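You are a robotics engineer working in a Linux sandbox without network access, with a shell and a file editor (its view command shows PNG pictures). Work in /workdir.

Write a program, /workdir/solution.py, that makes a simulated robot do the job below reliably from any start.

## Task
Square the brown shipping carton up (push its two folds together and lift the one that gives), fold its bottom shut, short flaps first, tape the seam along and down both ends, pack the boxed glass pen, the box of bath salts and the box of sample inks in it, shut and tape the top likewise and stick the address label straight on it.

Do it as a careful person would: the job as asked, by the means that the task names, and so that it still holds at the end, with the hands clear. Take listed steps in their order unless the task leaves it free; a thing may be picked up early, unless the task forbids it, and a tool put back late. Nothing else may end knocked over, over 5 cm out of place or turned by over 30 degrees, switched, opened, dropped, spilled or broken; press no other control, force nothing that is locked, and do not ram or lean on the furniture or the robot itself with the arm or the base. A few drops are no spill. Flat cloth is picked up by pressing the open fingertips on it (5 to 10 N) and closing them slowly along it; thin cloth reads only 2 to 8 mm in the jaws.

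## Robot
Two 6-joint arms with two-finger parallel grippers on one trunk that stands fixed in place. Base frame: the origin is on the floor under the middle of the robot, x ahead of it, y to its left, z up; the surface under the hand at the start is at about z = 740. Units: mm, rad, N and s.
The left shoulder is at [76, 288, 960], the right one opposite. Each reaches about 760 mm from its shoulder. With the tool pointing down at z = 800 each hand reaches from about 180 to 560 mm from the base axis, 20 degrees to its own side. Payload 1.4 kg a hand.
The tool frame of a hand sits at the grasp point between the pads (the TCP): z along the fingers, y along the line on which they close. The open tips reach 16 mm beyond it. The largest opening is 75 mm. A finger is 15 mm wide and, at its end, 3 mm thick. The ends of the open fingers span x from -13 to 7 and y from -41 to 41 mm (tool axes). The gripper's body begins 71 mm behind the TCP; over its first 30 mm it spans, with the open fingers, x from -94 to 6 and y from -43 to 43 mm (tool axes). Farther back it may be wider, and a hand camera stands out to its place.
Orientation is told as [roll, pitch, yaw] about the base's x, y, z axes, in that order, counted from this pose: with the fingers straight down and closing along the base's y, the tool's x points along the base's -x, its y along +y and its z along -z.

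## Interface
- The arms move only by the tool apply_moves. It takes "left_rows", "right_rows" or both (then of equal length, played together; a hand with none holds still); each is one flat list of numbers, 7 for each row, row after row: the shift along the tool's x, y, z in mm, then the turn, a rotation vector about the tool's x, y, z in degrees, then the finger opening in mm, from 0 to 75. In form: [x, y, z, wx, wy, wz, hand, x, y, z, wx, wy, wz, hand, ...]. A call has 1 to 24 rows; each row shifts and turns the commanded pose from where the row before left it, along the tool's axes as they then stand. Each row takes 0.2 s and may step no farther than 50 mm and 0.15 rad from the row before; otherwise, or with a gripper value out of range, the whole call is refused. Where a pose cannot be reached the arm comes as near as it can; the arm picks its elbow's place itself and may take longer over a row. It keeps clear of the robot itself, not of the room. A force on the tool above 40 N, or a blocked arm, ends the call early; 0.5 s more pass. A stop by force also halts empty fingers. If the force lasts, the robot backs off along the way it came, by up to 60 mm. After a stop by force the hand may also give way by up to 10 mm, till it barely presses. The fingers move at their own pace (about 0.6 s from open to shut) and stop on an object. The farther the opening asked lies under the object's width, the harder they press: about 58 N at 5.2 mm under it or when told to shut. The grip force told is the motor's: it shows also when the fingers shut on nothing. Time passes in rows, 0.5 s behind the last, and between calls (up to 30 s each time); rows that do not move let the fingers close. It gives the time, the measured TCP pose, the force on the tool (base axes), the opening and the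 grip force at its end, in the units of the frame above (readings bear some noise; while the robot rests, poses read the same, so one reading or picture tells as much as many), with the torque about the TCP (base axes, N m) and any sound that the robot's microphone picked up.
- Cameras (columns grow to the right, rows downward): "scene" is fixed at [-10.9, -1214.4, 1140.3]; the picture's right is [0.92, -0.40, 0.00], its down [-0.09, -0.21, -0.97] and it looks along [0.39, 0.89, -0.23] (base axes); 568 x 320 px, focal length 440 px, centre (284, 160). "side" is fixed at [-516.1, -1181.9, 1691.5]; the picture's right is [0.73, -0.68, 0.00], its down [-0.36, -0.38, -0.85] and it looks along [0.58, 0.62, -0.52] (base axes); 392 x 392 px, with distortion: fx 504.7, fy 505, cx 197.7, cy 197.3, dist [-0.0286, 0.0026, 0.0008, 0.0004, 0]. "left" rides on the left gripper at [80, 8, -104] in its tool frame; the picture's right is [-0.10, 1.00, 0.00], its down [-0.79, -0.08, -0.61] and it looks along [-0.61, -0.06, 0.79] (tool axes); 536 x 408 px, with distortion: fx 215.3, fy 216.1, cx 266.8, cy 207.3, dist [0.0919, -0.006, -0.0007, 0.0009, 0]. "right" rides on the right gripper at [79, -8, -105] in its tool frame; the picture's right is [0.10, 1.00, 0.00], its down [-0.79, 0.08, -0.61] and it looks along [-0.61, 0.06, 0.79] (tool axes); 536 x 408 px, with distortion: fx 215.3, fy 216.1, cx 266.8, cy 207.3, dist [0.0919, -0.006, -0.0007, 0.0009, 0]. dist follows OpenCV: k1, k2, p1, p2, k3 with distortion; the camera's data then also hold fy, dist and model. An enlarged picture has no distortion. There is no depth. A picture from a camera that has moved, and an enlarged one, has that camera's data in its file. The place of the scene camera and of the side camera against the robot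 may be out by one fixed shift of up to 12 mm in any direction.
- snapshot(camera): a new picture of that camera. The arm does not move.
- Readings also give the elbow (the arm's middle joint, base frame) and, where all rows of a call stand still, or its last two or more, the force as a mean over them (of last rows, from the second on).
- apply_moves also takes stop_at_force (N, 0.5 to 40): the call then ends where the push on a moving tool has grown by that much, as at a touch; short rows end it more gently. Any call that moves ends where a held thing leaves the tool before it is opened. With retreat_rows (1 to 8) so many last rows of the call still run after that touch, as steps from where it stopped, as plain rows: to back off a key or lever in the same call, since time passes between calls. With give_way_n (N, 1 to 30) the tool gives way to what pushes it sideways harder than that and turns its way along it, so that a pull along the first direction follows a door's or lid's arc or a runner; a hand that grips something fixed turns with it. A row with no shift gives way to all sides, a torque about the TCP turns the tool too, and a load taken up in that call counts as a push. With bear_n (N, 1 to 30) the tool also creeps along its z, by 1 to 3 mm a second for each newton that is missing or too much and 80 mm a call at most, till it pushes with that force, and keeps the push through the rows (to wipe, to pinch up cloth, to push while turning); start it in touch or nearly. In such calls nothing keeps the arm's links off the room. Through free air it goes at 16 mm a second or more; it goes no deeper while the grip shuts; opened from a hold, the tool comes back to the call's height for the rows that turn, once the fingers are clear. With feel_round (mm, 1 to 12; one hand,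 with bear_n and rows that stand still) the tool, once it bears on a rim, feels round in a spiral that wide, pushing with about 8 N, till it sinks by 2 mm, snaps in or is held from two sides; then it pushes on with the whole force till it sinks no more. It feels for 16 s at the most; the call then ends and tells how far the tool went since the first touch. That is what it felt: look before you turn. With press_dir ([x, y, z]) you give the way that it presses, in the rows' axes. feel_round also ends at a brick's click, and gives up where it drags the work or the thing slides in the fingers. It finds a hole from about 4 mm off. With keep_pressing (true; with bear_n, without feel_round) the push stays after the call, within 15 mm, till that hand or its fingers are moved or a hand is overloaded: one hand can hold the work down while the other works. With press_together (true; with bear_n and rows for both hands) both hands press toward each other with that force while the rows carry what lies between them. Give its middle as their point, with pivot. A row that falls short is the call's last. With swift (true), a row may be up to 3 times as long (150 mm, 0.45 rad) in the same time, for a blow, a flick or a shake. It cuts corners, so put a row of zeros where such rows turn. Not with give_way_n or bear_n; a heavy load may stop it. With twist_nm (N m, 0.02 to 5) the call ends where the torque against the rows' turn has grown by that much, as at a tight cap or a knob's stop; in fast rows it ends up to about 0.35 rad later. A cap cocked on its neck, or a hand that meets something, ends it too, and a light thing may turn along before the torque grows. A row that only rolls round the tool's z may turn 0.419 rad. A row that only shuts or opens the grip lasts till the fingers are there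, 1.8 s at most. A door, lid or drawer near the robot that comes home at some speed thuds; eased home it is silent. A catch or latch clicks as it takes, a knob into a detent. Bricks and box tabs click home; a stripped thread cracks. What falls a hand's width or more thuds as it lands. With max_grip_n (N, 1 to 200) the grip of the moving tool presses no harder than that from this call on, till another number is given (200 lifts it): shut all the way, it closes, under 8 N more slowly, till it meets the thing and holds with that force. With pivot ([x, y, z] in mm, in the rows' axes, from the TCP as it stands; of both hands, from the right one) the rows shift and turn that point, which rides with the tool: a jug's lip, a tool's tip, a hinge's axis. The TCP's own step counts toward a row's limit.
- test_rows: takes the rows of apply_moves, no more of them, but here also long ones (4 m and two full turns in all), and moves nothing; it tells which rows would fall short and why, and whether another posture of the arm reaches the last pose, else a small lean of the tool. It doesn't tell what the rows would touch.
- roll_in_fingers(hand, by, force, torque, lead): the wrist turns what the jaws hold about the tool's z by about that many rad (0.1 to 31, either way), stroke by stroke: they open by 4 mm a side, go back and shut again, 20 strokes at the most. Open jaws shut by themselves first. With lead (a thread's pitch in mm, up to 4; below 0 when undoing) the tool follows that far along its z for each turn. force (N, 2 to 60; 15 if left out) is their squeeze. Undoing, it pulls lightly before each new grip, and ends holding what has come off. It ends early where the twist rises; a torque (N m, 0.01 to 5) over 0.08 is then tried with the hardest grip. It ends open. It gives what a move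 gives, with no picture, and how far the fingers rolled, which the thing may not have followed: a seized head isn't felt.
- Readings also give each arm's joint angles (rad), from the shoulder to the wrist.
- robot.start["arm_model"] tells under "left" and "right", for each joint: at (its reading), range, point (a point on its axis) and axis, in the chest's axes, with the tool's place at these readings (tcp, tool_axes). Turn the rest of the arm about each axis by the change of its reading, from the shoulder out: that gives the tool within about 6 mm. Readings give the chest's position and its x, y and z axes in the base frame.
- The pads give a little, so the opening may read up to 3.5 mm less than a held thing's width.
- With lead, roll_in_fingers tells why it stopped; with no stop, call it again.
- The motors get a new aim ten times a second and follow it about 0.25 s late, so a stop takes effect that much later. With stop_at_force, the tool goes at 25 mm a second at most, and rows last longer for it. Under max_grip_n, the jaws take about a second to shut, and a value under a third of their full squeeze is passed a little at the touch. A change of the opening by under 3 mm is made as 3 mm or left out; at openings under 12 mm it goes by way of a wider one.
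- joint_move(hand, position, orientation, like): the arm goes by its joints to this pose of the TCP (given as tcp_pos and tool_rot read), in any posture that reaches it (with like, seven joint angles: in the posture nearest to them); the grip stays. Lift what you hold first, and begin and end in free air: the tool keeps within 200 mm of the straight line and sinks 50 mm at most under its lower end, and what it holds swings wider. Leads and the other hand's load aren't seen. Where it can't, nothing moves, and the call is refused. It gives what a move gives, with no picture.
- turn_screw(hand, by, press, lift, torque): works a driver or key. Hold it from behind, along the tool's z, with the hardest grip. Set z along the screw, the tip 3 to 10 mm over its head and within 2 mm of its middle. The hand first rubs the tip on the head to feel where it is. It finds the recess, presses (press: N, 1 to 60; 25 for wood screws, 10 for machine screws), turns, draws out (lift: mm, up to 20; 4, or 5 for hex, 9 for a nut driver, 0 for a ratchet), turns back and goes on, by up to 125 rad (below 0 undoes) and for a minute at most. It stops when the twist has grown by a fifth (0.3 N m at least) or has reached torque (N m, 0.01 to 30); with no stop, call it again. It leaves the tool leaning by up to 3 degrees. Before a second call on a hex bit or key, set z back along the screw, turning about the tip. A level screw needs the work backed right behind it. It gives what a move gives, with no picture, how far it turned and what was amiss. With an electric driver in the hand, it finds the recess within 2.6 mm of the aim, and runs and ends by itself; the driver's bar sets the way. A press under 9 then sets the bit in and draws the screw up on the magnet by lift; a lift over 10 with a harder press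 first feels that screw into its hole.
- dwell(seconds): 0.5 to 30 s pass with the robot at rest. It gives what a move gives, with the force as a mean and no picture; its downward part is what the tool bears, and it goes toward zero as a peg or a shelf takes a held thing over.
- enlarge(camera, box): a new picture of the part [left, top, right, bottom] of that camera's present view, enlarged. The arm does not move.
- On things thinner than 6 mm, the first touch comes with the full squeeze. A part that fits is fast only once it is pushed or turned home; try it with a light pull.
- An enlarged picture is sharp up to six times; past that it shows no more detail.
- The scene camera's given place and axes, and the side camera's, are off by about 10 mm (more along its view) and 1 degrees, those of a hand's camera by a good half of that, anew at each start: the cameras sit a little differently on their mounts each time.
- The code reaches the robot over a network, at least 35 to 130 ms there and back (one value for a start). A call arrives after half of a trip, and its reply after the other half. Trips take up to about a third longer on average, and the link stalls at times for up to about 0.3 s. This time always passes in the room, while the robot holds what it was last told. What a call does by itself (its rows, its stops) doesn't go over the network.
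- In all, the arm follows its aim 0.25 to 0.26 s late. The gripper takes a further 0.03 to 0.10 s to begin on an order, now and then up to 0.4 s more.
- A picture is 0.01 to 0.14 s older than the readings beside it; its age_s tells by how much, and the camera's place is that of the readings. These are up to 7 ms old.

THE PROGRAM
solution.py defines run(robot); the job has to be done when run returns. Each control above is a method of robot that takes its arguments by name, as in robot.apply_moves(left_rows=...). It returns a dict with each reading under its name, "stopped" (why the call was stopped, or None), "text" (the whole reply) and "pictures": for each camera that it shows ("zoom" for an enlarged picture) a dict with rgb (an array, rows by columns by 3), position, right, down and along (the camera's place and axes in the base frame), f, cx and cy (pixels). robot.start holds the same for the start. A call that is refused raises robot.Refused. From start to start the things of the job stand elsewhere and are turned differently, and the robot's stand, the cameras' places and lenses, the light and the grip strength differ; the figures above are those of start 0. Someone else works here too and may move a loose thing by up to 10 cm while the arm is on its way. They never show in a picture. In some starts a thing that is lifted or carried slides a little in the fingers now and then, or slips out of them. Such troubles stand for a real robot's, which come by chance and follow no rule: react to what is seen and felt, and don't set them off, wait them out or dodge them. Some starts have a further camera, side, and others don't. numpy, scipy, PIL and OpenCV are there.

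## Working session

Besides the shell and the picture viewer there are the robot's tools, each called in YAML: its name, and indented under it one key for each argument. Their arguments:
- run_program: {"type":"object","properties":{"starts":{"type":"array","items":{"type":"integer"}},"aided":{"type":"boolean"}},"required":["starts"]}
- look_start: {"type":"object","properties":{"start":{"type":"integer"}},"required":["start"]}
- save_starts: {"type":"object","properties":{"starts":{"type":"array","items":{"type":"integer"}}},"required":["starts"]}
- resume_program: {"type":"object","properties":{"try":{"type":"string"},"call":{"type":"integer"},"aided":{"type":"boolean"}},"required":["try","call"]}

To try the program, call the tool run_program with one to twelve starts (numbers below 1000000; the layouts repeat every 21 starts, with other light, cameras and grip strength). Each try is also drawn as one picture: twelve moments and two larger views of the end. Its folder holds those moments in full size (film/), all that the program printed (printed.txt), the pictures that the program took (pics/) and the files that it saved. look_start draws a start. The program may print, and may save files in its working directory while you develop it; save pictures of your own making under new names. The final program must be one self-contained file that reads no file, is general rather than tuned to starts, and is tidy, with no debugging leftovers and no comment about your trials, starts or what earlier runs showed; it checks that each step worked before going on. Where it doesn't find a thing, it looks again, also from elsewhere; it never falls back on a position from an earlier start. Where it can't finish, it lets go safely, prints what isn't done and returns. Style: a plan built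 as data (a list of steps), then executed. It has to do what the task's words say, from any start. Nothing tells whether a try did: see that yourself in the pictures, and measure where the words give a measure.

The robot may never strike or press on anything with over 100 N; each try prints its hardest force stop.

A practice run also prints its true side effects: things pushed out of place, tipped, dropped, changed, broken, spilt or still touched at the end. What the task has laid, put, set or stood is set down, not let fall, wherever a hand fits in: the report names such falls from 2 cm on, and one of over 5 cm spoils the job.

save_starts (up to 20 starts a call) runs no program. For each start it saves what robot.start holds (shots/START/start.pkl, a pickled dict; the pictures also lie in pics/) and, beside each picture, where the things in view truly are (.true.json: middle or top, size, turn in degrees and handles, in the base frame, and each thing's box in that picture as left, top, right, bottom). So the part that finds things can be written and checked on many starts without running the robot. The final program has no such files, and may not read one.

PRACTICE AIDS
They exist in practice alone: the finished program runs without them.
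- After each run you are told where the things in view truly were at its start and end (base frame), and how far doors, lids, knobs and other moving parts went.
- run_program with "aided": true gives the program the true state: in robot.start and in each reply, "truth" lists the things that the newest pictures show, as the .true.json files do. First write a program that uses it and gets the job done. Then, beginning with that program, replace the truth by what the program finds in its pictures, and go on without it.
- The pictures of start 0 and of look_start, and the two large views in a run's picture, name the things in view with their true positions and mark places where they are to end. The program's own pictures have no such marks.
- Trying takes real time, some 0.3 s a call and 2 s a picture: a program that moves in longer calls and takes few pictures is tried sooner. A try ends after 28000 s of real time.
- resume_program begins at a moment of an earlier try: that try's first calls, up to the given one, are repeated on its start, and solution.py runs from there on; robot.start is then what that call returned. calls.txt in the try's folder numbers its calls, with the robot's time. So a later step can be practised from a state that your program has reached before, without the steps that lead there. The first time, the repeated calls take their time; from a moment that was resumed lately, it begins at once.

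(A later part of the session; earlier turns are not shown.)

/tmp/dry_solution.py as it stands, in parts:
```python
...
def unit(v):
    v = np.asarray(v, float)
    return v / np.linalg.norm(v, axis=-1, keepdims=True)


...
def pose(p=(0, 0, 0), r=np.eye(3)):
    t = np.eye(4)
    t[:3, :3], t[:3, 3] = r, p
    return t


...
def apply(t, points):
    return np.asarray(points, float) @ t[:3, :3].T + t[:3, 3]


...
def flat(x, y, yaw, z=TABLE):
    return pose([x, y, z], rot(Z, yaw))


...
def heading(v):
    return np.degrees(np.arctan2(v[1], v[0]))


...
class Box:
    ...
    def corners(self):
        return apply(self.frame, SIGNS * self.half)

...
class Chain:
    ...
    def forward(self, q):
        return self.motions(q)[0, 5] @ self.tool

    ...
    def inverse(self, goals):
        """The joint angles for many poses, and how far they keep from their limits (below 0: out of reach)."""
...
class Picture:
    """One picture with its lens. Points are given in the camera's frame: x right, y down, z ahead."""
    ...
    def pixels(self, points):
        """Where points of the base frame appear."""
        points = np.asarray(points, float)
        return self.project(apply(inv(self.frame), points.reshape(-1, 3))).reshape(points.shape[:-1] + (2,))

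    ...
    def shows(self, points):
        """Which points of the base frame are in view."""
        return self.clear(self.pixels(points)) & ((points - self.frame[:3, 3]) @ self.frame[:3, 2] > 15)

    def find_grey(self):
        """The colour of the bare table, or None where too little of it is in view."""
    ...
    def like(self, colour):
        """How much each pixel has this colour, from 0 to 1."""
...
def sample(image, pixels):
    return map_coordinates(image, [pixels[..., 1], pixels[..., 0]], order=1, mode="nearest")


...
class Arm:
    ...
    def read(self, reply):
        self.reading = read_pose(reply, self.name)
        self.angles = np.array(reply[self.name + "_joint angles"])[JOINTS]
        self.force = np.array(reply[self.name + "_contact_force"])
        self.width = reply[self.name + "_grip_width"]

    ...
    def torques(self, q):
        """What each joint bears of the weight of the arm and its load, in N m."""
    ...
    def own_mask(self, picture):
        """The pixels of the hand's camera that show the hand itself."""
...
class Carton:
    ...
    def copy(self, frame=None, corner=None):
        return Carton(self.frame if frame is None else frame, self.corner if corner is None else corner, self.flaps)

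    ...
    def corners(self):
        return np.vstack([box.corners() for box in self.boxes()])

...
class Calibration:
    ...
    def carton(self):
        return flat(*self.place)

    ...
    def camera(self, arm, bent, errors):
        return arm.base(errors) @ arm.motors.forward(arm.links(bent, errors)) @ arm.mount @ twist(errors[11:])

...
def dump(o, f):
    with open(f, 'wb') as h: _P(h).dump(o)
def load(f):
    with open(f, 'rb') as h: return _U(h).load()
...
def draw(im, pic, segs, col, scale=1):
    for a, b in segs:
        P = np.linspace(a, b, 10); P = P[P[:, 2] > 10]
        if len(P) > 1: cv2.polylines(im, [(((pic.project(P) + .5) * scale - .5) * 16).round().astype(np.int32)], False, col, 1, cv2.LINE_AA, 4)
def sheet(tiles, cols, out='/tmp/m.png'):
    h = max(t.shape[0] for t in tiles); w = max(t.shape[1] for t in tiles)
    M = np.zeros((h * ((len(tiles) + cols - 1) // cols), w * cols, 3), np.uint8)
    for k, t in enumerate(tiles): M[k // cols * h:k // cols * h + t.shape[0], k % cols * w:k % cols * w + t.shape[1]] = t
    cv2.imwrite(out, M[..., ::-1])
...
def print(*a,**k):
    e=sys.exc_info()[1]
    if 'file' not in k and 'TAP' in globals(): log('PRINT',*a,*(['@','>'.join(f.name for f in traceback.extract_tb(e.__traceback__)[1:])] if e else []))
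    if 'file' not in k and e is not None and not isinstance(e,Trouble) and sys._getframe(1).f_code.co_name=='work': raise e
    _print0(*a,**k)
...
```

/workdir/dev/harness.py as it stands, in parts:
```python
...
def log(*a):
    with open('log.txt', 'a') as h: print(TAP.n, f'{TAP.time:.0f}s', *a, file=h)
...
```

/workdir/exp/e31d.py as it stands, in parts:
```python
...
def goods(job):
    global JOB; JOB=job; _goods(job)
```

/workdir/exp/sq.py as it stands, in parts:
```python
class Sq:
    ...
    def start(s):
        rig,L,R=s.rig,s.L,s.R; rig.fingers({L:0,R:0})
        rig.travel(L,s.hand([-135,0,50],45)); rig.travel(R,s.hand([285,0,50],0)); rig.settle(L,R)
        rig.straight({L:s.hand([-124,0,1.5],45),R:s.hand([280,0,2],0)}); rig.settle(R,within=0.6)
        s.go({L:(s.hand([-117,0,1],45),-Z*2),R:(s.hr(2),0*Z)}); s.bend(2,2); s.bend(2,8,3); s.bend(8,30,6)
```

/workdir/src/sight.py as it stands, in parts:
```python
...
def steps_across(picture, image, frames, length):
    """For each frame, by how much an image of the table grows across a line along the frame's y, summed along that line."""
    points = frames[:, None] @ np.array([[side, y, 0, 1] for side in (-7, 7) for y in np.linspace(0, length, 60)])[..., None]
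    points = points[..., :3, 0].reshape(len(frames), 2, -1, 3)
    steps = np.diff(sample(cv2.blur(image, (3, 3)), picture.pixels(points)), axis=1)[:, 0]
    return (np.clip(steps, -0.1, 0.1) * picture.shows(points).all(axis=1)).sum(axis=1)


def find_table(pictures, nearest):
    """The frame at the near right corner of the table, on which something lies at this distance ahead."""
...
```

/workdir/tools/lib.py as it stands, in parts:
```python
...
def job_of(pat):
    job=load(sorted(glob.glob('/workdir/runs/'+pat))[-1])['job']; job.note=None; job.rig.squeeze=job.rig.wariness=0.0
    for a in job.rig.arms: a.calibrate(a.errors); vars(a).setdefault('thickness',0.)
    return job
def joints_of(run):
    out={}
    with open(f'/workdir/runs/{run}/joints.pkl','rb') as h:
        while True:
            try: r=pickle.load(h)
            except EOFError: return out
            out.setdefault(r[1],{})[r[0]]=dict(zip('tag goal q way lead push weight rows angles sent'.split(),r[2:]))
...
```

resume_program:
  try: "096_start82"
  call: 76
  aided: true

```text
start 82: the program ran to its end; ended at 166 s after 0 calls; force stops 0; side effects: po pen is still touched; picture: runs/098_start82/film.png
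truly, at the start (base frame, mm): brown shipping carton middle [402.0, -219.0, 742.0], turned -105.0 degrees; boxed glass pen middle [249.0, 150.0, 756.0], turned -78.0 degrees; brown shipping carton inside top [354.0, -206.0, 818.0], turned -105.0 degrees; box of bath salts middle [404.0, 171.0, 760.0], turned 9.0 degrees; box of sample inks middle [353.0, -24.0, 762.0], turned -8.0 degrees; address label middle [500.0, 20.0, 815.0], turned -90.0 degrees; brown shipping carton left bottom flap middle [326.0, -157.0, 748.0], turned to 0.0 degrees (shut 90.0, open 0.0); brown shipping carton front bottom flap middle [311.0, -194.0, 742.0], turned to 0.0 degrees (shut 90.0, open 0.0); brown shipping carton left wall middle [412.0, -180.0, 748.0], turned to 2.0 degrees (shut 90.0, open 0.0); brown shipping carton back bottom flap middle [271.0, -339.0, 751.0], turned to 0.0 degrees (shut 90.0, open 0.0); brown shipping carton back wall middle [362.0, -364.0, 751.0], turned to 178.0 degrees (shut 90.0, open 0.0); brown shipping carton right bottom flap middle [264.0, -378.0, 744.0], turned to -0.0 degrees (shut 90.0, open 0.0); brown shipping carton left top flap middle [499.0, -204.0, 748.0], turned to 0.0 degrees (shut 90.0, open 0.0); brown shipping carton front top flap middle [492.0, -244.0, 742.0], turned to 0.0 degrees (shut 90.0, open 0.0); label feeder middle [526.0, 20.0, 777.0], turned -90.0 degrees; brown shipping carton right wall middle [351.0, -403.0, 744.0], turned to 2.0 degrees (shut 90.0, open 0.0)
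truly, at the end (base frame, mm): brown shipping carton middle [402.0, -219.0, 742.0], turned -105.0 degrees; boxed glass pen middle [531.0, 347.0, 821.0], turned 84.0 degrees; brown shipping carton inside top [354.0, -206.0, 818.0], turned -105.0 degrees; box of bath salts middle [404.0, 171.0, 760.0], turned 9.0 degrees; box of sample inks middle [353.0, -24.0, 762.0], turned -8.0 degrees; address label middle [500.0, 20.0, 815.0], turned -90.0 degrees; brown shipping carton back bottom flap middle [271.0, -339.0, 751.0], turned to 0.0 degrees (shut 90.0, open 0.0); brown shipping carton right bottom flap middle [264.0, -378.0, 744.0], turned to -0.0 degrees (shut 90.0, open 0.0); brown shipping carton back wall middle [362.0, -364.0, 751.0], turned to 178.0 degrees (shut 90.0, open 0.0); brown shipping carton right wall middle [351.0, -403.0, 744.0], turned to 2.0 degrees (shut 90.0, open 0.0); brown shipping carton right top flap middle [438.0, -426.0, 744.0], turned to -0.0 degrees (shut 90.0, open 0.0); brown shipping carton back top flap middle [452.0, -389.0, 751.0], turned to 0.0 degrees (shut 90.0, open 0.0); brown shipping carton front bottom flap middle [311.0, -194.0, 742.0], turned to 0.0 degrees (shut 90.0, open 0.0); label feeder middle [526.0, 20.0, 777.0], turned -90.0 degrees; brown shipping carton left bottom flap middle [326.0, -157.0, 748.0], turned to 0.0 degrees (shut 90.0, open 0.0); brown shipping carton left wall middle [412.0, -180.0, 748.0], turned to 2.0 degrees (shut 90.0, open 0.0)
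truly, parts that move: brown shipping carton left bottom flap turns from 90 (shut) to 0 (open) degrees: 0 at the start, 0 to 0 on the way, 0 at the end; brown shipping carton front bottom flap turns from 90 (shut) to 0 (open) degrees: 0 at the start, 0 to 0 on the way, 0 at the end; brown shipping carton left wall turns from 90 (shut) to 0 (open) degrees: 2 at the start, 2 to 2 on the way, 2 at the end; brown shipping carton back bottom flap turns from 90 (shut) to 0 (open) degrees: 0 at the start, 0 to 0 on the way, 0 at the end; brown shipping carton back wall turns from 90 (shut) to 0 (open) degrees: 178 at the start, 178 to 178 on the way, 178 at the end; brown shipping carton right bottom flap turns from 90 (shut) to 0 (open) degrees: -0 at the start, -0 to -0 on the way, -0 at the end; brown shipping carton left top flap turns from 90 (shut) to 0 (open) degrees: 0 at the start, 0 to 0 on the way, 0 at the end; brown shipping carton front top flap turns from 90 (shut) to 0 (open) degrees: 0 at the start, 0 to 0 on the way, 0 at the end
stopped in row 4 (left hand): the arm was blocked; the commanded pose is now the measured one
time: 165.9
left_tcp_pos: [527.4, 347.5, 825.7]
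left_tool_rot: [-0.042, 0.033, 1.4]
left_contact_force: [4.1, -1.2, -0.1]
left_torque: [-0.07, 0.01, 0.0]
left_grip_width: 43.0
left_grasp_force: 14.8
left_joint angles: [-0.204, 0.923, 0.0, 1.107, 1.084, 1.525, 1.196]
left_elbow: [285.9, 347.1, 1119.0]
right_tcp_pos: [272.0, -388.7, 1000.4]
right_tool_rot: [-0.058, -0.204, -0.396]
right_contact_force: [-0.1, 0.1, -0.4]
right_torque: [0.02, 0.0, -0.01]
right_grip_width: 74.9
right_grasp_force: 0.1
right_joint angles: [-0.356, -0.176, 0.0, 1.89, 1.227, 1.637, 0.038]
right_elbow: [35.0, -291.0, 1219.9]
left joints allow a turn about the tool's z of: [3.316, -0.698]
the left forearm leant on something, up to 26 N
chest position: [-0.0, -0.0, 960.0]
chest axes: [[1.0, 0.0003, 0.0], [-0.0003, 1.0, 0.0001], [0.0, -0.0001, 1.0]]
stops so far: 1
stopped in row 4 (left hand): the arm was blocked; the commanded pose is now the measured one
```

```bash
cd /workdir && ls runs/098_start82/film runs/098_start82/pics; grep -H "table" runs/097*/log.txt runs/085_start19/log.txt runs/089*/log.txt| sed 's/.log.txt//;s/runs.//'; sed -n 4,75p src/sight.py; grep -H "leant" runs/*/log.txt | cut -c1-200 | tail
```

```text
runs/098_start82/film:
00_0s.png
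01_14s.png
02_21s.png
03_34s.png
04_49s.png
05_61s.png
06_70s.png
07_88s.png
08_103s.png
09_143s.png
10_151s.png
11_166s.png
097_start101:43 94s STEP 2 find the table and the things on it
097_start101:51 105s   table [ 244. -945.] 0.0 board [ 811.1 -341. ]
097_start103:43 94s STEP 2 find the table and the things on it
097_start103:51 105s   table [ 188. -945.] 0.0 board [ 748.6 -329.6]
097_start65:70 158s STEP 2 find the table and the things on it
097_start65:78 168s   table [ 192. -950.] 0.0 board [ 683.5 -316.9]
097_start80:43 101s STEP 2 find the table and the things on it
097_start80:52 116s   table [ 244. -945.] 0.0 board [ 818.4 -180.6]
097_start82:43 93s STEP 2 find the table and the things on it
097_start82:51 107s   table [ 188. -955.] 0.0 board [ 748.1 -330. ]
085_start19:43 97s STEP 2 find the table and the things on it
085_start19:51 109s   table [ 188. -955.] 0.0 board [ 747.5 -329.6]
089_start42:46 96s STEP 2 find the table and the things on it
089_start42:54 108s   table [ 188. -895.] 0.0 board [ 658.  -268.1]
089_start44:47 102s STEP 2 find the table and the things on it
089_start44:56 117s   table [ 197.9 -959.9] 0.8 board [ 681.6 -314.5]
089_start47:44 93s STEP 2 find the table and the things on it
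089_start47:52 105s   table [ 284. -955.] 0.0 board [ 852.2 -317.3]
089_start57:47 100s STEP 2 find the table and the things on it
089_start57:55 117s   table [ 195.7 -954.7] 1.6 board [ 720.3 -313.7]
089_start59:42 91s STEP 2 find the table and the things on it
089_start59:52 113s   table [ 244. -945.] 0.0 board [ 812.1 -341. ]
089_start61:44 96s STEP 2 find the table and the things on it
089_start61:54 120s   table [ 182.3 -944.9] -0.8 board [ 750.8 -330.3]

TABLE_SIZE = np.array([700.0, 1300])
AREAS = [("left", (250, 550), (-50, 420)), ("left", (450, 780), (-120, 380)), ("right", (250, 600), (-780, -420)),
         ("right", (450, 800), (-780, -250)), ("right", (250, 700), (-450, 0))]


def steps_across(picture, image, frames, length):
    """For each frame, by how much an image of the table grows across a line along the frame's y, summed along that line."""
    points = frames[:, None] @ np.array([[side, y, 0, 1] for side in (-7, 7) for y in np.linspace(0, length, 60)])[..., None]
    points = points[..., :3, 0].reshape(len(frames), 2, -1, 3)
    steps = np.diff(sample(cv2.blur(image, (3, 3)), picture.pixels(points)), axis=1)[:, 0]
    return (np.clip(steps, -0.1, 0.1) * picture.shows(points).all(axis=1)).sum(axis=1)


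def find_table(pictures, nearest):
    """The frame at the near right corner of the table, on which something lies at this distance ahead."""
    fronts = np.array([flat(x, -250, yaw) @ pose(-650 * Y) for x in np.arange(120, nearest + 25, 4) for yaw in np.arange(-4, 4.1, 0.8)])
    front = fronts[sum(steps_across(picture, picture.like("grey") / 4, fronts, 1200) for picture in pictures).argmax()]
    corners = np.array([front @ pose(Y * y) for y in np.arange(-160, 161, 5)])
    sides = sum(np.abs(steps_across(picture, channel, corners @ flat(0, y, -90, 0), 600)) for picture in pictures
                for channel in np.moveaxis(np.log(picture.colour), -1, 0) for y in (0, TABLE_SIZE[1]))
    return corners[sides.argmax()]


def board_face(frame):
    return [Box(frame @ pose(r=rot(Y, 28)), [0, -210, 0], [3, 210, 300])]


def find_board(pictures, table):
    """The frame in the middle of the foot of the board with the instructions, or None."""
    frames = [nudged(table, [450, TABLE_SIZE[1] / 2, yaw]) for yaw in (-6, 0, 6)]
    frame = sweep(pictures[::2], "white", board_face, frames, 180, 15)
    fit = fit_outline(pictures, "white", lambda x: board_face(nudged(frame, x)), [15, 15, 5], searches=(12, 6, 3))
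    return nudged(frame, fit.x) if fit.share > 0.5 and fit.count > 100 else None


def room_boxes(table, board):
    """The board with its stand, and the wall beyond the table's left edge."""
    return [Box(board @ pose(r=rot(Y, 28)), [-6, -218, -20], [40, 218, 310]), Box(board, [90, -218, 0], [300, 218, 200]),
            Box(table, [-600, TABLE_SIZE[1] + 70, -700], [900, 1700, 1300])]


def best_views(pictures, points, count=2):
    """The pictures that show most of these points from nearest."""
    def worth(picture):
        return picture.shows(points).mean() ** 2 / np.linalg.norm(points.mean(axis=0) - picture.frame[:3, 3])
    return [picture for picture in sorted(pictures, key=worth, reverse=True)[:count] if worth(picture) > 0]


def refined(thing, pictures, frame, others=()):
    """Where a thing lies that is expected within 15 mm of a frame, or None. It may seem a little raised, as the arms sag."""
    pictures = best_views(pictures, np.vstack([box.corners() for box in thing.marks(frame)[-2:]]))
    if not pictures:
        return None
    frame = sweep(pictures, thing.colour, thing.marks, [nudged(frame, [0, 0, yaw]) for yaw in (0, -5, 5, -10, 10)], 12, 4)
    fit = fit_outline(pictures, thing.colour, lambda x: thing.marks(frame @ twist(x)), [15, 15, 5, 1, 1, 10],
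                      [*others, *thing.shades(frame)], (12, 9, 5, 3))
    sure = fit.share > 0.72 and fit.count > 20 and fit.spread[:2].max() < 6 and fit.spread[5] < 2.5
    return frame @ twist(fit.x * [1, 1, 1, 0, 0, 1]) if sure else None


def found_near(thing, pictures, frame, reach, others=()):
    """Where a thing lies that may be turned in any way, within so many mm of a frame, or None."""
    views = best_views(pictures, frame[:3, 3] + SIGNS * [reach, reach, 0], 3)
    frame = sweep(views, thing.colour, thing.marks, [nudged(frame, [0, 0, yaw]) for yaw in thing.yaws], reach, 10)
    return refined(thing, pictures, frame, others)


def fit_grasp(picture, thing, grasp):
    """The grasp, near to this one, in which a hand's picture shows the thing that it holds; or None."""
    for _ in range(2):
        frame = picture.tool @ inv(grasp)
runs/085_start18/log.txt:371 649s   >>  ['the left forearm leant on something, up to 8 N']
runs/085_start18/log.txt:372 650s   >>  ['the left forearm leant on something, up to 9 N']
runs/085_start18/log.txt:373 651s   >>  ['the left forearm leant on something, up to 10 N']
runs/085_start18/log.txt:374 652s   >>  ['the left forearm leant on something, up to 8 N']
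runs/085_start18/log.txt:375 653s   >>  ['the left forearm leant on something, up to 8 N']
runs/085_start18/log.txt:376 654s   >>  ['the left forearm leant on something, up to 9 N']
runs/085_start18/log.txt:377 656s   >>  ['the left forearm leant on something, up to 5 N']
runs/085_start21/log.txt:385 664s   >>  ['the left forearm leant on something, up to 8 N']
runs/085_start21/log.txt:386 665s   >>  ['the left forearm leant on something, up to 10 N']
runs/089_start61/log.txt:465 881s   >>  ['the right forearm leant on something, up to 5 N']ls: cannot access 'runs/098_start82/pics': No such file or directory
```

View /workdir/runs/098_start82/film.png

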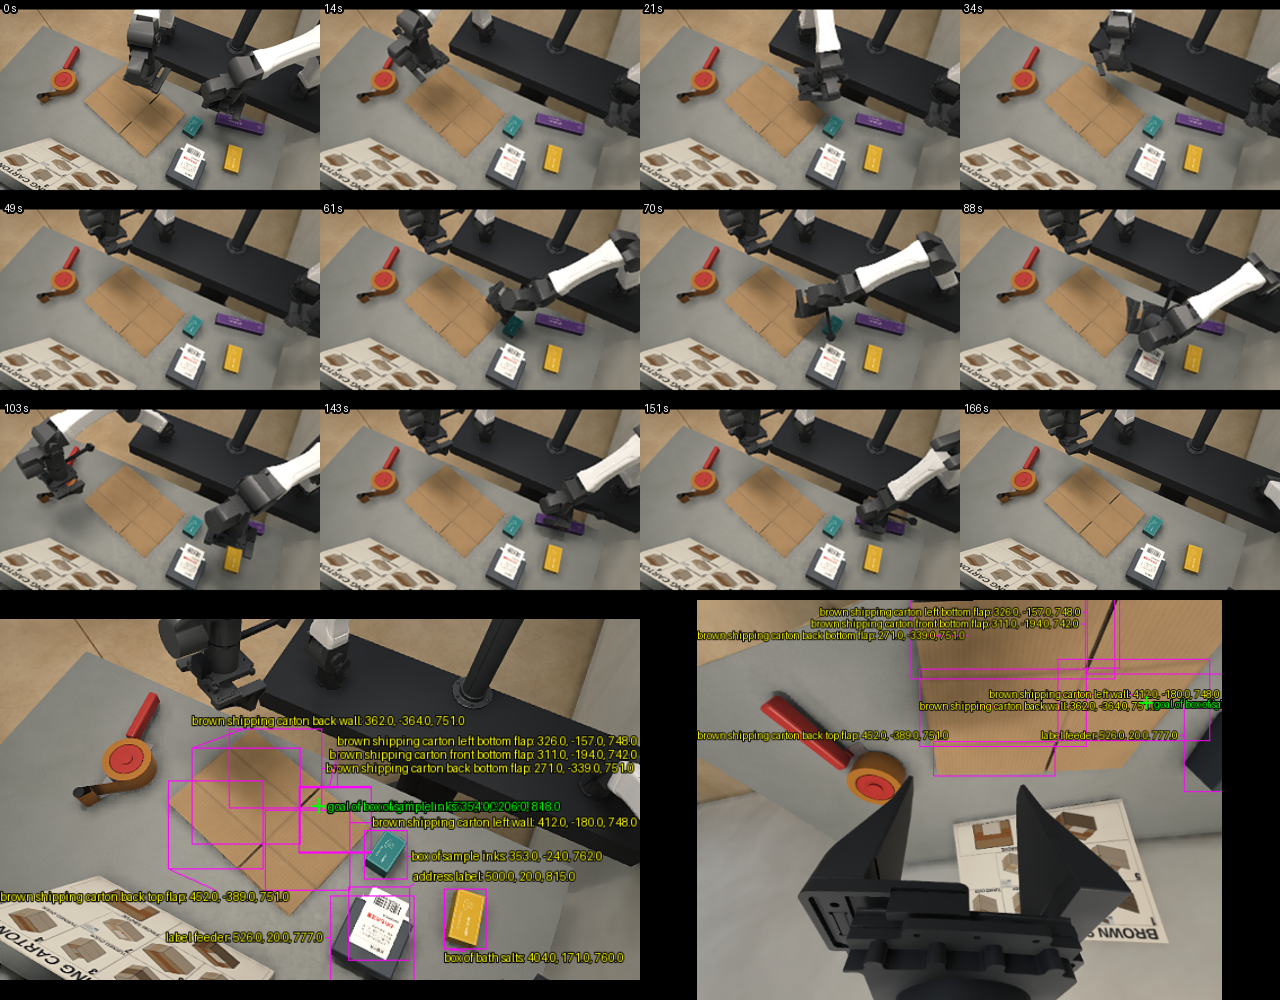

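```bash
cd /workdir
grep -n "def pictures" -A12 src/calib.py; sed -n 4,113p src/cam.py; grep -n "^def sweep" -A22 src/fit.py; grep -n "def scan" -A8 src/sight.py
for f in runs/*/log.txt; do r=$(basename $(dirname $f)); s=${r##*start}; t=$(grep -o "table \[.*" $f | head -1); [ -n "$t" ] && echo "$((s%21)) $r $t"; done | sort -n | awk '{$3="";print}' | tr -d '[]' | sed 's/_start/_/;s/board//' | tr '\n' ';' | tr -s ' '
```

```text
122:    def pictures(self):
123-        """Its pictures, placed by what is known now."""
124-        for picture, _ in self.views:
125-            picture.frame = self.camera(picture.arm, picture.bent, picture.arm.errors)
126-        return [picture for picture, _ in self.views]
127-
128-    def next_view(self, arm):
129-        """The free posture from which another picture of the carton tells most about this arm."""
130-        def slopes(bent):
131-            here = self.camera(arm, bent, arm.errors)
132-            moves = [inv(here) @ self.camera(arm, bent, arm.errors + 0.01 * step) for step in np.diag(ERROR_SPREAD)]
133-            return np.array([np.r_[m[:3, 3], np.degrees(logm(m[:3, :3])) / 0.25] for m in moves]).T * 100
134-

HUES = {"card": (54, 20, 0.32), "red": (2, 26, 0.6), "purple": (-62, 25, 0.55), "yellow": (79, 11, 0.8),
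        "teal": (-176, 25, 0.6)}                                  # the tint's angle, its leeway and its strength


class Picture:
    """One picture with its lens. Points are given in the camera's frame: x right, y down, z ahead."""

    def __init__(self, data):
        self.rgb = np.asarray(data["rgb"], np.float32)
        self.height, self.width = self.rgb.shape[:2]
        self.focal = np.array([data["f"], data.get("fy", data["f"])])
        self.centre = np.array([data["cx"], data["cy"]]) - 0.5
        self.dist = np.array(data.get("dist", np.zeros(5)), float)
        self.read = pose(data["position"], axes(data["along"], data["right"]))
        self.frame, self.hidden, self.likes = self.read, np.zeros(self.rgb.shape[:2], bool), {}

    def project(self, points):
        points = np.atleast_2d(points)
        xy = points[:, :2] / np.maximum(points[:, 2:], 1.0)
        xy *= np.minimum(1, 2.2 / np.maximum(np.linalg.norm(xy, axis=1, keepdims=True), 1e-9))
        x, y = xy.T
        k1, k2, p1, p2, k3 = self.dist
        r2 = x * x + y * y
        radial = 1 + r2 * (k1 + r2 * (k2 + r2 * k3))
        bent = np.column_stack([x * radial + 2 * p1 * x * y + p2 * (r2 + 2 * x * x),
                                y * radial + p1 * (r2 + 2 * y * y) + 2 * p2 * x * y])
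        return bent * self.focal + self.centre

    def rays(self, pixels):
        matrix = np.array([[self.focal[0], 0, self.centre[0]], [0, self.focal[1], self.centre[1]], [0, 0, 1]])
        stop = (cv2.TERM_CRITERIA_COUNT, 20, 0)
        xy = cv2.undistortPointsIter(np.asarray(pixels, float).reshape(-1, 1, 2), matrix, self.dist, None, None, stop)
        return np.column_stack([xy.reshape(-1, 2), np.ones(len(xy))])

    def inside(self, pixels, border=2):
        return ((pixels >= border) & (pixels <= [self.width - 1 - border, self.height - 1 - border])).all(axis=-1)

    def pixels(self, points):
        """Where points of the base frame appear."""
        points = np.asarray(points, float)
        return self.project(apply(inv(self.frame), points.reshape(-1, 3))).reshape(points.shape[:-1] + (2,))

    def on_plane(self, pixels, height):
        """The points of a level plane that these pixels show."""
        rays = self.rays(pixels) @ self.frame[:3, :3].T
        return self.frame[:3, 3] + rays * ((height - self.frame[2, 3]) / np.minimum(rays[:, 2], -1e-3))[:, None]

    def cover(self, own, balls):
        """Notes which pixels are hidden: by the camera's own hand, or by these balls."""
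        v, u = np.mgrid[2:self.height + 2:4, 2:self.width + 2:4]
        rays, centres = unit(self.rays(np.column_stack([u.ravel(), v.ravel()]))), apply(inv(self.frame), balls[:, :3])
        behind = ((centres ** 2).sum(axis=1) - np.maximum(rays @ centres.T, 0) ** 2 < (balls[:, 3] + 5) ** 2).any(axis=1)
        self.hidden = own | np.kron(behind.reshape(u.shape), np.ones((4, 4), bool))[:self.height, :self.width]

    def clear(self, pixels):
        """Which pixels lie in the picture and are not hidden."""
        u, v = np.moveaxis(np.clip(pixels.round().astype(int), 0, [self.width - 1, self.height - 1]), -1, 0)
        return self.inside(pixels) & ~self.hidden[v, u]

    def shows(self, points):
        """Which points of the base frame are in view."""
        return self.clear(self.pixels(points)) & ((points - self.frame[:3, 3]) @ self.frame[:3, 2] > 15)

    def find_grey(self):
        """The colour of the bare table, or None where too little of it is in view."""
        v, u = np.mgrid[2:self.height:5, 2:self.width:5].reshape(2, -1)
        x, y, _ = self.on_plane(np.column_stack([u, v]), TABLE).T
        colours = np.log(cv2.blur(self.rgb, (5, 5))[v, u] + 4)
        tints = -np.diff(colours, axis=1)
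        bare = (x > 250) & (x < 750) & (np.abs(y + 150) < 650) & ~self.hidden[v, u] & (colours.mean(axis=1) > 4.2)
        bare &= (np.abs(tints[:, 0] - 0.02) < 0.13) & (np.abs(tints[:, 1] - 0.08) < 0.17)
        return np.exp(np.median(colours[bare], axis=0)) if bare.sum() > 400 else None

    @cached_property
    def colour(self):
        """The picture in units of the table's colour."""
        return ((self.rgb + 4) / self.grey).astype(np.float32)

    @cached_property
    def tint(self):
        """The logarithms of red over green and of green over blue."""
        return -np.diff(np.log(cv2.GaussianBlur(self.colour, (0, 0), 0.8)), axis=2)

    @cached_property
    def warmth(self):
        return self.colour[..., 0] - self.colour[..., 2]

    @cached_property
    def brightness(self):
        """The logarithm of the brightness, 0 for the table."""
        return np.log(self.colour.mean(axis=2))

    def like(self, colour):
        """How much each pixel has this colour, from 0 to 1."""
        if colour not in self.likes:
            if colour == "white":
                like = np.clip(self.brightness + 0.5, 0, 1.2)
            elif colour == "grey":
                like = np.clip(1.2 - np.linalg.norm(self.tint, axis=2) / 0.25, 0, 1) * np.clip(2 + 2.5 * self.brightness, 0, 1)
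            else:
                hue, leeway, full = HUES[colour]
                strength, aside = np.moveaxis(self.tint @ rot(Z, hue)[:2, :2], -1, 0)
                like = np.clip(strength / full, 0, 1) * np.clip(3 - 2.5 * np.degrees(np.arctan2(np.abs(aside), strength)) / leeway, 0, 1)
            self.likes[colour] = like.astype(np.float32)
        return self.likes[colour]


def sample(image, pixels):
    return map_coordinates(image, [pixels[..., 1], pixels[..., 0]], order=1, mode="nearest")
117:def sweep(pictures, colour, shape, frames, reach, step, plane=(X, Y)):
118-    """The frame at which a shape's outline fits a colour best, among these and their shifts in a plane."""
119-    grid = np.arange(-reach, reach + 0.1, step)
120-    shifts = np.stack(np.meshgrid(grid, grid), axis=-1).reshape(-1, 2) @ np.array(plane)
121-    scores = np.zeros((len(frames), len(shifts)))
122-    for picture in pictures:
123-        like = cv2.GaussianBlur(picture.like(colour), (0, 0), 1.5)
124-        for k, frame in enumerate(frames):
125-            boxes = shape(frame)
126-            spacing = np.clip(max(box.half.max() for box in boxes) / 5, 8, 30)
127-            points = Outline(picture, boxes).flanks(0.7 * step, spacing)[:, None] + shifts[:, None]
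128-            pixels = picture.pixels(points)
129-            u, v = np.moveaxis(np.clip(pixels.round().astype(int), 0, [picture.width - 1, picture.height - 1]), -1, 0)
130-            scores[k] += (np.subtract(*like[v, u]) * picture.clear(pixels).all(axis=0)).sum(axis=1)
131-    k, shift = np.unravel_index(scores.argmax(), scores.shape)
132-    return shifted(frames[k], shifts[shift])
133-
134-
135-def fit_outline(pictures, colour, shape, spread, others=(), searches=(9, 5, 3)):
136-    """Lays the outline of shape(x) on the edges of a colour. x is expected near 0, within its spread."""
137-    x = np.zeros(len(spread))
138-    for search in searches:
139-        outlines = [Outline(picture, shape(x), others, search) for picture in pictures]
138:    def scan(self, hand, xs, ys):
139-        """A picture of a part of the table."""
140-        points = np.array([[x, y, TABLE + 20] for x in np.linspace(*xs, 4) for y in np.linspace(*ys, 4)])
141-        return self.rig.watch(getattr(self.rig, hand), points, (280, 480), (45, 90))
142-
143-    def spot(self, thing, pictures):
144-        """Searches pictures for a thing anywhere on the table. Gives its frame, or None."""
145-        found = [patch for picture in pictures for patch in patches(picture, thing.colour, TABLE + thing.size[2], self.rig.obstacles["room"])]
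146-        tried = []
0 059_0 205.7 -884.8 1.6 655.6 -250.7;0 060_0 188. -895. 0.0 659. -265.1;0 062_0 201.1 -899.9 0.8 658.9 -265.1;0 085_21 188. -900. 0.0 656.9 -267.5;0 089_42 188. -895. 0.0 658. -268.1;1 076_1 282.2 -949.9 -0.8 782.4 -465.1;1 082_1 282.2 -954.9 -0.8 782.8 -465.5;1 084_22 278.3 -944.9 -0.8 780.2 -462.5;2 082_2 193.8 -954.9 0.8 679.4 -313.1;2 089_44 197.9 -959.9 0.8 681.6 -314.5;2 097_65 192. -950. 0.0 683.5 -316.9;3 060_3 292. -800. 0.0 841.2 -220. ;3 062_3 292. -800. 0.0 841.1 -219.8;3 086_24 288. -800. 0.0 839.4 -218.4;4 060_4 111.7 -883.5 -4.0 798.3 -278.1;4 062_4 136. -900. 0.0 794.6 -277.9;4 086_25 140. -900. 0.0 792.6 -277.2;5 058_5 284. -945. 0.0 851.8 -310.6;5 060_5 274.3 -944.9 -0.8 853.7 -319.9;5 062_5 278.3 -944.9 -0.8 852.5 -319.9;5 076_5 278.3 -944.9 -0.8 852.4 -317.9;5 087_26 288. -945. 0.0 852.1 -317.6;5 089_47 284. -955. 0.0 852.2 -317.3;6 058_6 276.3 -799.9 -0.8 805.6 -72.4;6 076_6 292. -800. 0.0 818.3 -225.8;6 087_27 280.4 -794.9 -0.8 818.9 -227.5;7 058_7 286.2 -949.9 -0.8 844.8 -278. ;7 076_7 278.3 -944.9 -0.8 840.9 -273.3;7 087_28 278.2 -949.9 -0.8 839.8 -276.8;8 058_8 300. -840. 0.0 837.2 -106.3;8 082_8 288. -845. 0.0 829.1 -111.2;9 058_9 354. -869.5 -2.4 942.7 -245.7;9 059_9 354.2 -864.5 -2.4 942.3 -241.7;9 087_30 371.6 -849.9 -0.8 939.1 -222.3;10 058_10 170.9 -899.9 -0.8 724.7 -339.5;10 087_31 179. -894.9 -0.8 731.8 -337.7;11 058_11 376.8 -849.8 1.6 817.4 -111. ;11 082_11 327.7 -844.9 -0.8 800.2 -134. ;11 084_32 327.6 -849.9 -0.8 799.8 -135.1;12 058_12 245.6 -939.9 0.8 774.2 -308.1;12 059_12 245.5 -929.9 0.8 775.3 -308.5;12 087_33 240. -945. 0.0 774.1 -320.2;13 084_13 288. -850. 0.0 857.3 -302.4;14 084_14 192. -800. 0.0 703.8 -263.5;14 085_35 192. -800. 0.0 703.8 -265.6;14 086_56 192. -800. 0.0 705. -266.1;15 084_15 195.9 -963.9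 3.2 718.9 -311.9;15 085_36 201.7 -959.4 2.4 719.2 -312. ;15 089_57 195.7 -954.7 1.6 720.3 -313.7;16 084_16 284. -900. 0.0 847.4 -267.4;17 085_17 244. -940. 0.0 810.6 -340.5;17 086_38 244. -945. 0.0 812.3 -336.8;17 089_59 244. -945. 0.0 812.1 -341. ;17 097_101 244. -945. 0.0 811.1 -341. ;17 097_80 244. -945. 0.0 818.4 -180.6;18 085_18 288. -895. 0.0 847.3 -277. ;18 086_39 288. -900. 0.0 846.9 -277.9;19 085_19 188. -955. 0.0 747.5 -329.6;19 086_40 192. -950. 0.0 749.3 -329.4;19 089_61 182.3 -944.9 -0.8 750.8 -330.3;19 097_103 188. -945. 0.0 748.6 -329.6;19 097_82 188. -955. 0.0 748.1 -330. ;
```

```bash
cd /workdir && cat runs/096_start82/pics/$(ls runs/096_start82/pics | grep json | head -5 | tail -1); echo; ls runs/096_start82/pics | grep png | head -40 | tr '\n' ' '; grep -n "def camera" -A4 src/calib.py; grep -n "def on_table" -A5 src/sight.py; ls runs/097_start82/looks | head -30 | tr '\n' ' '; ls -d runs/*/looks | wc -l; du -sh runs; df -h /workdir | tail -1
```

```text
{"position": [192.5, 41.4, 1060.8], "right": [0.1034, 0.9946, -0.0015], "down": [0.7789, -0.0801, 0.6221], "along": [0.6187, -0.0655, -0.783], "f": 215.3, "cx": 266.8, "cy": 207.3, "fy": 216.1, "dist": [0.0919, -0.006, -0.0007, 0.0009, 0], "model": "radial", "age_s": 0.029}
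000_left.png 000_right.png 000_scene.png 000_side.png 001_left.png 002_right.png 003_right.png 004_left.png 009_right.png 013_right.png 016_right.png 018_right.png 021_right.png 025_right.png 029_right.png 035_left.png 039_left.png 043_left.png 045_left.png 049_left.png 051_left.png 054_left.png 056_left.png 059_left.png 061_right.png 064_right.png 071_left.png 076_left.png 079_left.png 087_left.png 093_left.png 102_left.png 108_left.png 112_left.png 119_left.png 127_left.png 136_left.png 142_left.png 145_left.png 155_left.png 74:    def camera(self, arm, bent, errors):
75-        return arm.base(errors) @ arm.motors.forward(arm.links(bent, errors)) @ arm.mount @ twist(errors[11:])
76-
77-    def add(self, picture):
78-        """Takes a picture in, if it shows the carton well. Where two in a row disagree with the others, it has moved."""
130:    def on_table(self, points, margin=0.0):
131-        local = apply(inv(self.table), points)[..., :2]
132-        return ((local > margin) & (local < TABLE_SIZE - margin)).all(axis=-1)
133-
134-    def place(self, thing, frame):
135-        thing.frame = frame
0001.pkl 0002.pkl 0003.pkl 0004.pkl 0008.pkl 0011.pkl 0013.pkl 0015.pkl 0017.pkl 0020.pkl 0023.pkl 0027.pkl 0030.pkl 0033.pkl 0035.pkl 0038.pkl 0040.pkl 0043.pkl 0045.pkl 0047.pkl 0049.pkl 0051.pkl 0056.pkl 0062.pkl 0065.pkl 0071.pkl 0075.pkl 0086.pkl 0089.pkl 0097.pkl 90
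11G	runs
/dev/vda        252G   13G   69G  16% /
```

```bash
cd /workdir && cat > tools/surveyset.py <<'E'
# builds /workdir/surveys/RUN.pkl: calibrated survey pictures of each logged run (and of 096_82 by the errors of 097_82)
exec(open('/workdir/tools/lib.py').read())
os.makedirs('/workdir/surveys',exist_ok=True)
def slim(p):
    for k in ('arm','truth'): vars(p).pop(k,None)
    return p
for f in sorted(glob.glob('/workdir/runs/*/ck_*_s3.pkl')):
    run=f.split('/')[-2]
    if run<'076' or os.path.exists(f'/workdir/surveys/{run}.pkl'): continue
    job=job_of(f[len('/workdir/runs/'):]); n=int(f.split('_')[-2]); ps=[]
    for g in sorted(glob.glob(f'/workdir/runs/{run}/looks/*.pkl')):
        if int(g[-8:-4])>n: break
        p=load(g)
        if 'find_mounts' in p.tag: continue
        arm=getattr(job.rig,p.arm); p.frame=job.calibration.camera(arm,p.bent,arm.errors); p.hand=arm.name; ps.append(slim(p))
    dump(dict(pictures=ps,nearest=job.hands.carton.corners()[:,0].min(),table=job.sight.table,things={t.name:t.frame for t in [job.gun,job.label,*job.goods.values()]}),f'/workdir/surveys/{run}.pkl')
def rebuilt(run,like,last):
    job=job_of(like+'/ck_*_s3.pkl'); ps=[]; st=pickle.load(open('/workdir/shots/0/start.pkl','rb'))
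    told={}
    for a in job.rig.arms:
        d=json.load(open(f'/workdir/runs/{run}/pics/000_{a.name}.json')); first_look=joints_of(like)[a.name]
        p=[q for q in map(load,sorted(glob.glob(f'/workdir/runs/{like}/looks/*.pkl'))[:4]) if q.arm==a.name][0]
        q=p.bent-SAG*a.torques(p.bent); told[a]=inv(a.motors.forward(q))@p.read
    for g in sorted(glob.glob(f'/workdir/runs/{run}/pics/*.json')):
        n,h=g.split('/')[-1][:-5].split('_')
        if not 3<=int(n)<=last or h not in HANDS: continue
        a=getattr(job.rig,h); p=Picture(dict(json.load(open(g)),rgb=cv2.imread(g[:-4]+'png')[...,::-1]))
        q=a.motors.inverse(p.read@inv(told[a]))[0][0]; p.bent=q+SAG*a.torques(q); p.frame=job.calibration.camera(a,p.bent,a.errors)
        a.width=75; p.hidden=a.own_mask(p); g_=p.find_grey(); p.grey=a.grey if g_ is None else g_; p.hand=h; p.n=int(n); p.tag='x'; ps.append(p)
    dump(dict(pictures=ps,nearest=job.hands.carton.corners()[:,0].min(),table=job.sight.table),f'/workdir/surveys/{run}.pkl')
    t=find_table(ps,job.hands.carton.corners()[:,0].min()); print(len(ps),t[:2,3],heading(t[:,0]))
rebuilt('096_start82','097_start82',64)
E
time python3 tools/surveyset.py; ls surveys | wc -l
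```

```text
20 [ 188. -780.] 0.0
44
real	0m24.146s
user	0m17.860s
sys	0m1.989s
```

```bash
cd /workdir && cat > /tmp/v.py <<'E'
exec(open('/workdir/tools/lib.py').read())
d=load('/workdir/surveys/096_start82.pkl'); ps=d['pictures']
front=flat(188,-900,0); corners=np.array([front @ pose(Y * y) for y in np.arange(-160, 161, 5)])
S=np.array([[sum(np.abs(steps_across(p, ch, corners @ flat(0, y, -90, 0), 600)) for ch in np.moveaxis(np.log(p.colour), -1, 0)) for y in (0,1300)] for p in ps])
np.set_printoptions(precision=0)
print(corners[::2,1,3]); print(S.sum(0)[:,::2])
k=np.argsort(-S.max(axis=(1,2)))[:6]; tiles=[]
for i in k:
    p=ps[i]; im=p.rgb.astype(np.uint8).copy()
    for y0,col in((-950,(0,255,0)),(-780,(255,0,0))):
        for y in (0,1300): draw(im,p,[apply(inv(p.frame),[[188,y0+y,740],[888,y0+y,740]])],col)
    tiles.append(cv2.resize(im,None,fx=.75,fy=.75)); print(p.n,p.hand,S[i].max(1),corners[S[i].argmax(1),1,3])
sheet(tiles,3)
E
python3 /tmp/v.py
```

```text
[-1060. -1050. -1040. -1030. -1020. -1010. -1000.  -990.  -980.  -970.  -960.  -950.  -940.  -930.  -920.  -910.  -900.  -890.  -880.  -870.  -860.  -850.  -840.  -830.  -820.  -810.  -800.  -790.  -780.  -770.  -760.
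  -750.  -740.]
[[ 2.  1.  2.  3.  3.  3.  5.  6. 10. 19. 23. 22. 17. 11. 10. 11. 11. 12. 12. 12. 12. 11. 10. 13. 18. 26. 32. 34. 35. 33. 26. 22. 25.]
 [ 6.  8.  7.  4.  2.  1.  1.  1.  2.  2.  9. 13.  9. 10.  7.  5.  5.  6.  6.  7.  8.  7.  8.  8.  8.  6.  4.  4.  5.  4.  3.  2.  2.]]
39 left [8. 0.] [ -805. -1060.]
51 left [7. 0.] [ -795. -1060.]
54 left [7. 0.] [ -780. -1060.]
59 left [0. 7.] [-1060.  -955.]
45 left [7. 0.] [ -785. -1060.]
61 right [7. 0.] [ -740. -1060.]
```

View /tmp/m.png

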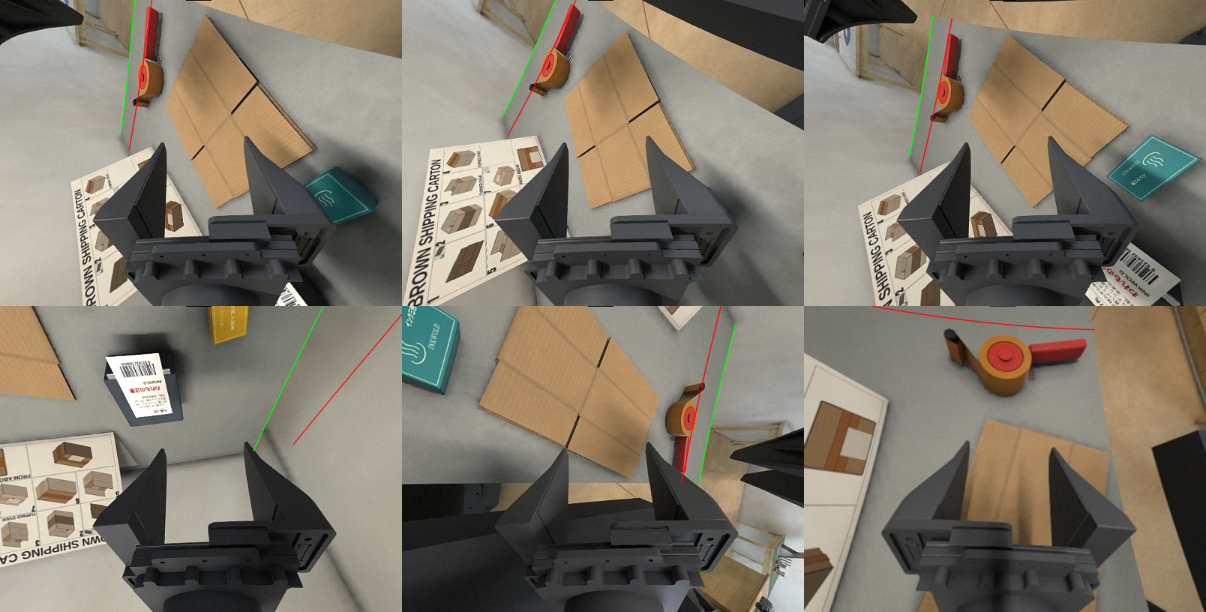

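```bash
cd /workdir && cat > tools/tabletest.py <<'E'
exec(open('/workdir/tools/lib.py').read())
LEFT=dict(zip(range(20),[400,350,350,500,400,350,500,350,450,450,400,450,350,450,500,350,400,350,400,350]))
FRONT=dict(zip(range(20),[188,280,192,290,138,282,288,282,290,375,182,335,240,288,192,190,286,244,288,188]))
def old(p,frames,sign): return sum(np.abs(steps_across(p,ch,frames,600)) for ch in np.moveaxis(np.log(p.colour),-1,0))
def new(p,frames,sign,power=1,deep=(7,30),coherent=True):
    ys=np.linspace(0,600,60); P=lambda x:(frames[:,None]@np.array([[x*sign,y,0,1] for y in ys])[...,None])[...,:3,0]
    a,b=P(7),P(-7); ok=p.shows(a)&p.shows(b); im=cv2.blur(np.log(p.colour),(3,3))
    w=ok*np.abs(unit(a-p.frame[:3,3])[...,2])**power
    for d in deep: w=w*sample(p.like('grey'),p.pixels(P(d)))
    return sum(np.abs((np.clip(sample(im[...,c],p.pixels(a))-sample(im[...,c],p.pixels(b)),-.1,.1)*w).sum(1)) for c in range(3))
V={'old':old,'p1':new,'p2':partial(new,power=2),'p0':partial(new,power=0),'p1d':partial(new,deep=(7,25,50))}
for f in sorted(glob.glob('/workdir/surveys/*.pkl')):
    run=f.split('/')[-1][:-4]; L=int(run.split('start')[1])%21; ps=load(f)['pictures']
    ys=np.arange(-1060,-739,5); corners=np.array([flat(FRONT[L],y,0) for y in ys]); true=np.abs(ys-(LEFT[L]-1300))<=15; far=np.abs(ys-(LEFT[L]-1300))>30; out=[]
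    for k,fn in V.items():
        s=sum(fn(p,corners@flat(0,y,-90,0),sg) for p in ps for y,sg in((0,-1),(1300,1)))
        out.append(s[true].max()/s[far].max())
    if min(out)<1.8: print(run,L,np.round(out,2).tolist())
print(list(V))
E
time python3 tools/tabletest.py
```

```text
076_start7 7 [1.67, 1.44, 1.19, 2.0, 1.5]
084_start14 14 [3.62, 2.66, 1.77, 3.77, 2.61]
084_start15 15 [1.56, 4.4, 3.55, 5.43, 4.45]
085_start35 14 [2.33, 1.88, 1.28, 2.8, 1.85]
089_start42 0 [1.34, 2.74, 2.34, 3.48, 2.72]
089_start44 2 [1.25, 2.47, 2.64, 2.47, 2.61]
089_start57 15 [1.3, 3.07, 2.62, 3.44, 3.14]
089_start59 17 [1.56, 2.88, 2.64, 3.01, 2.89]
096_start82 19 [0.91, 2.49, 2.38, 2.71, 2.67]
097_start65 2 [1.59, 2.52, 2.26, 2.86, 2.31]
097_start82 19 [1.11, 2.24, 2.17, 2.45, 2.35]
['old', 'p1', 'p2', 'p0', 'p1d']
real	1m32.627s
user	1m30.975s
sys	0m0.571s
```

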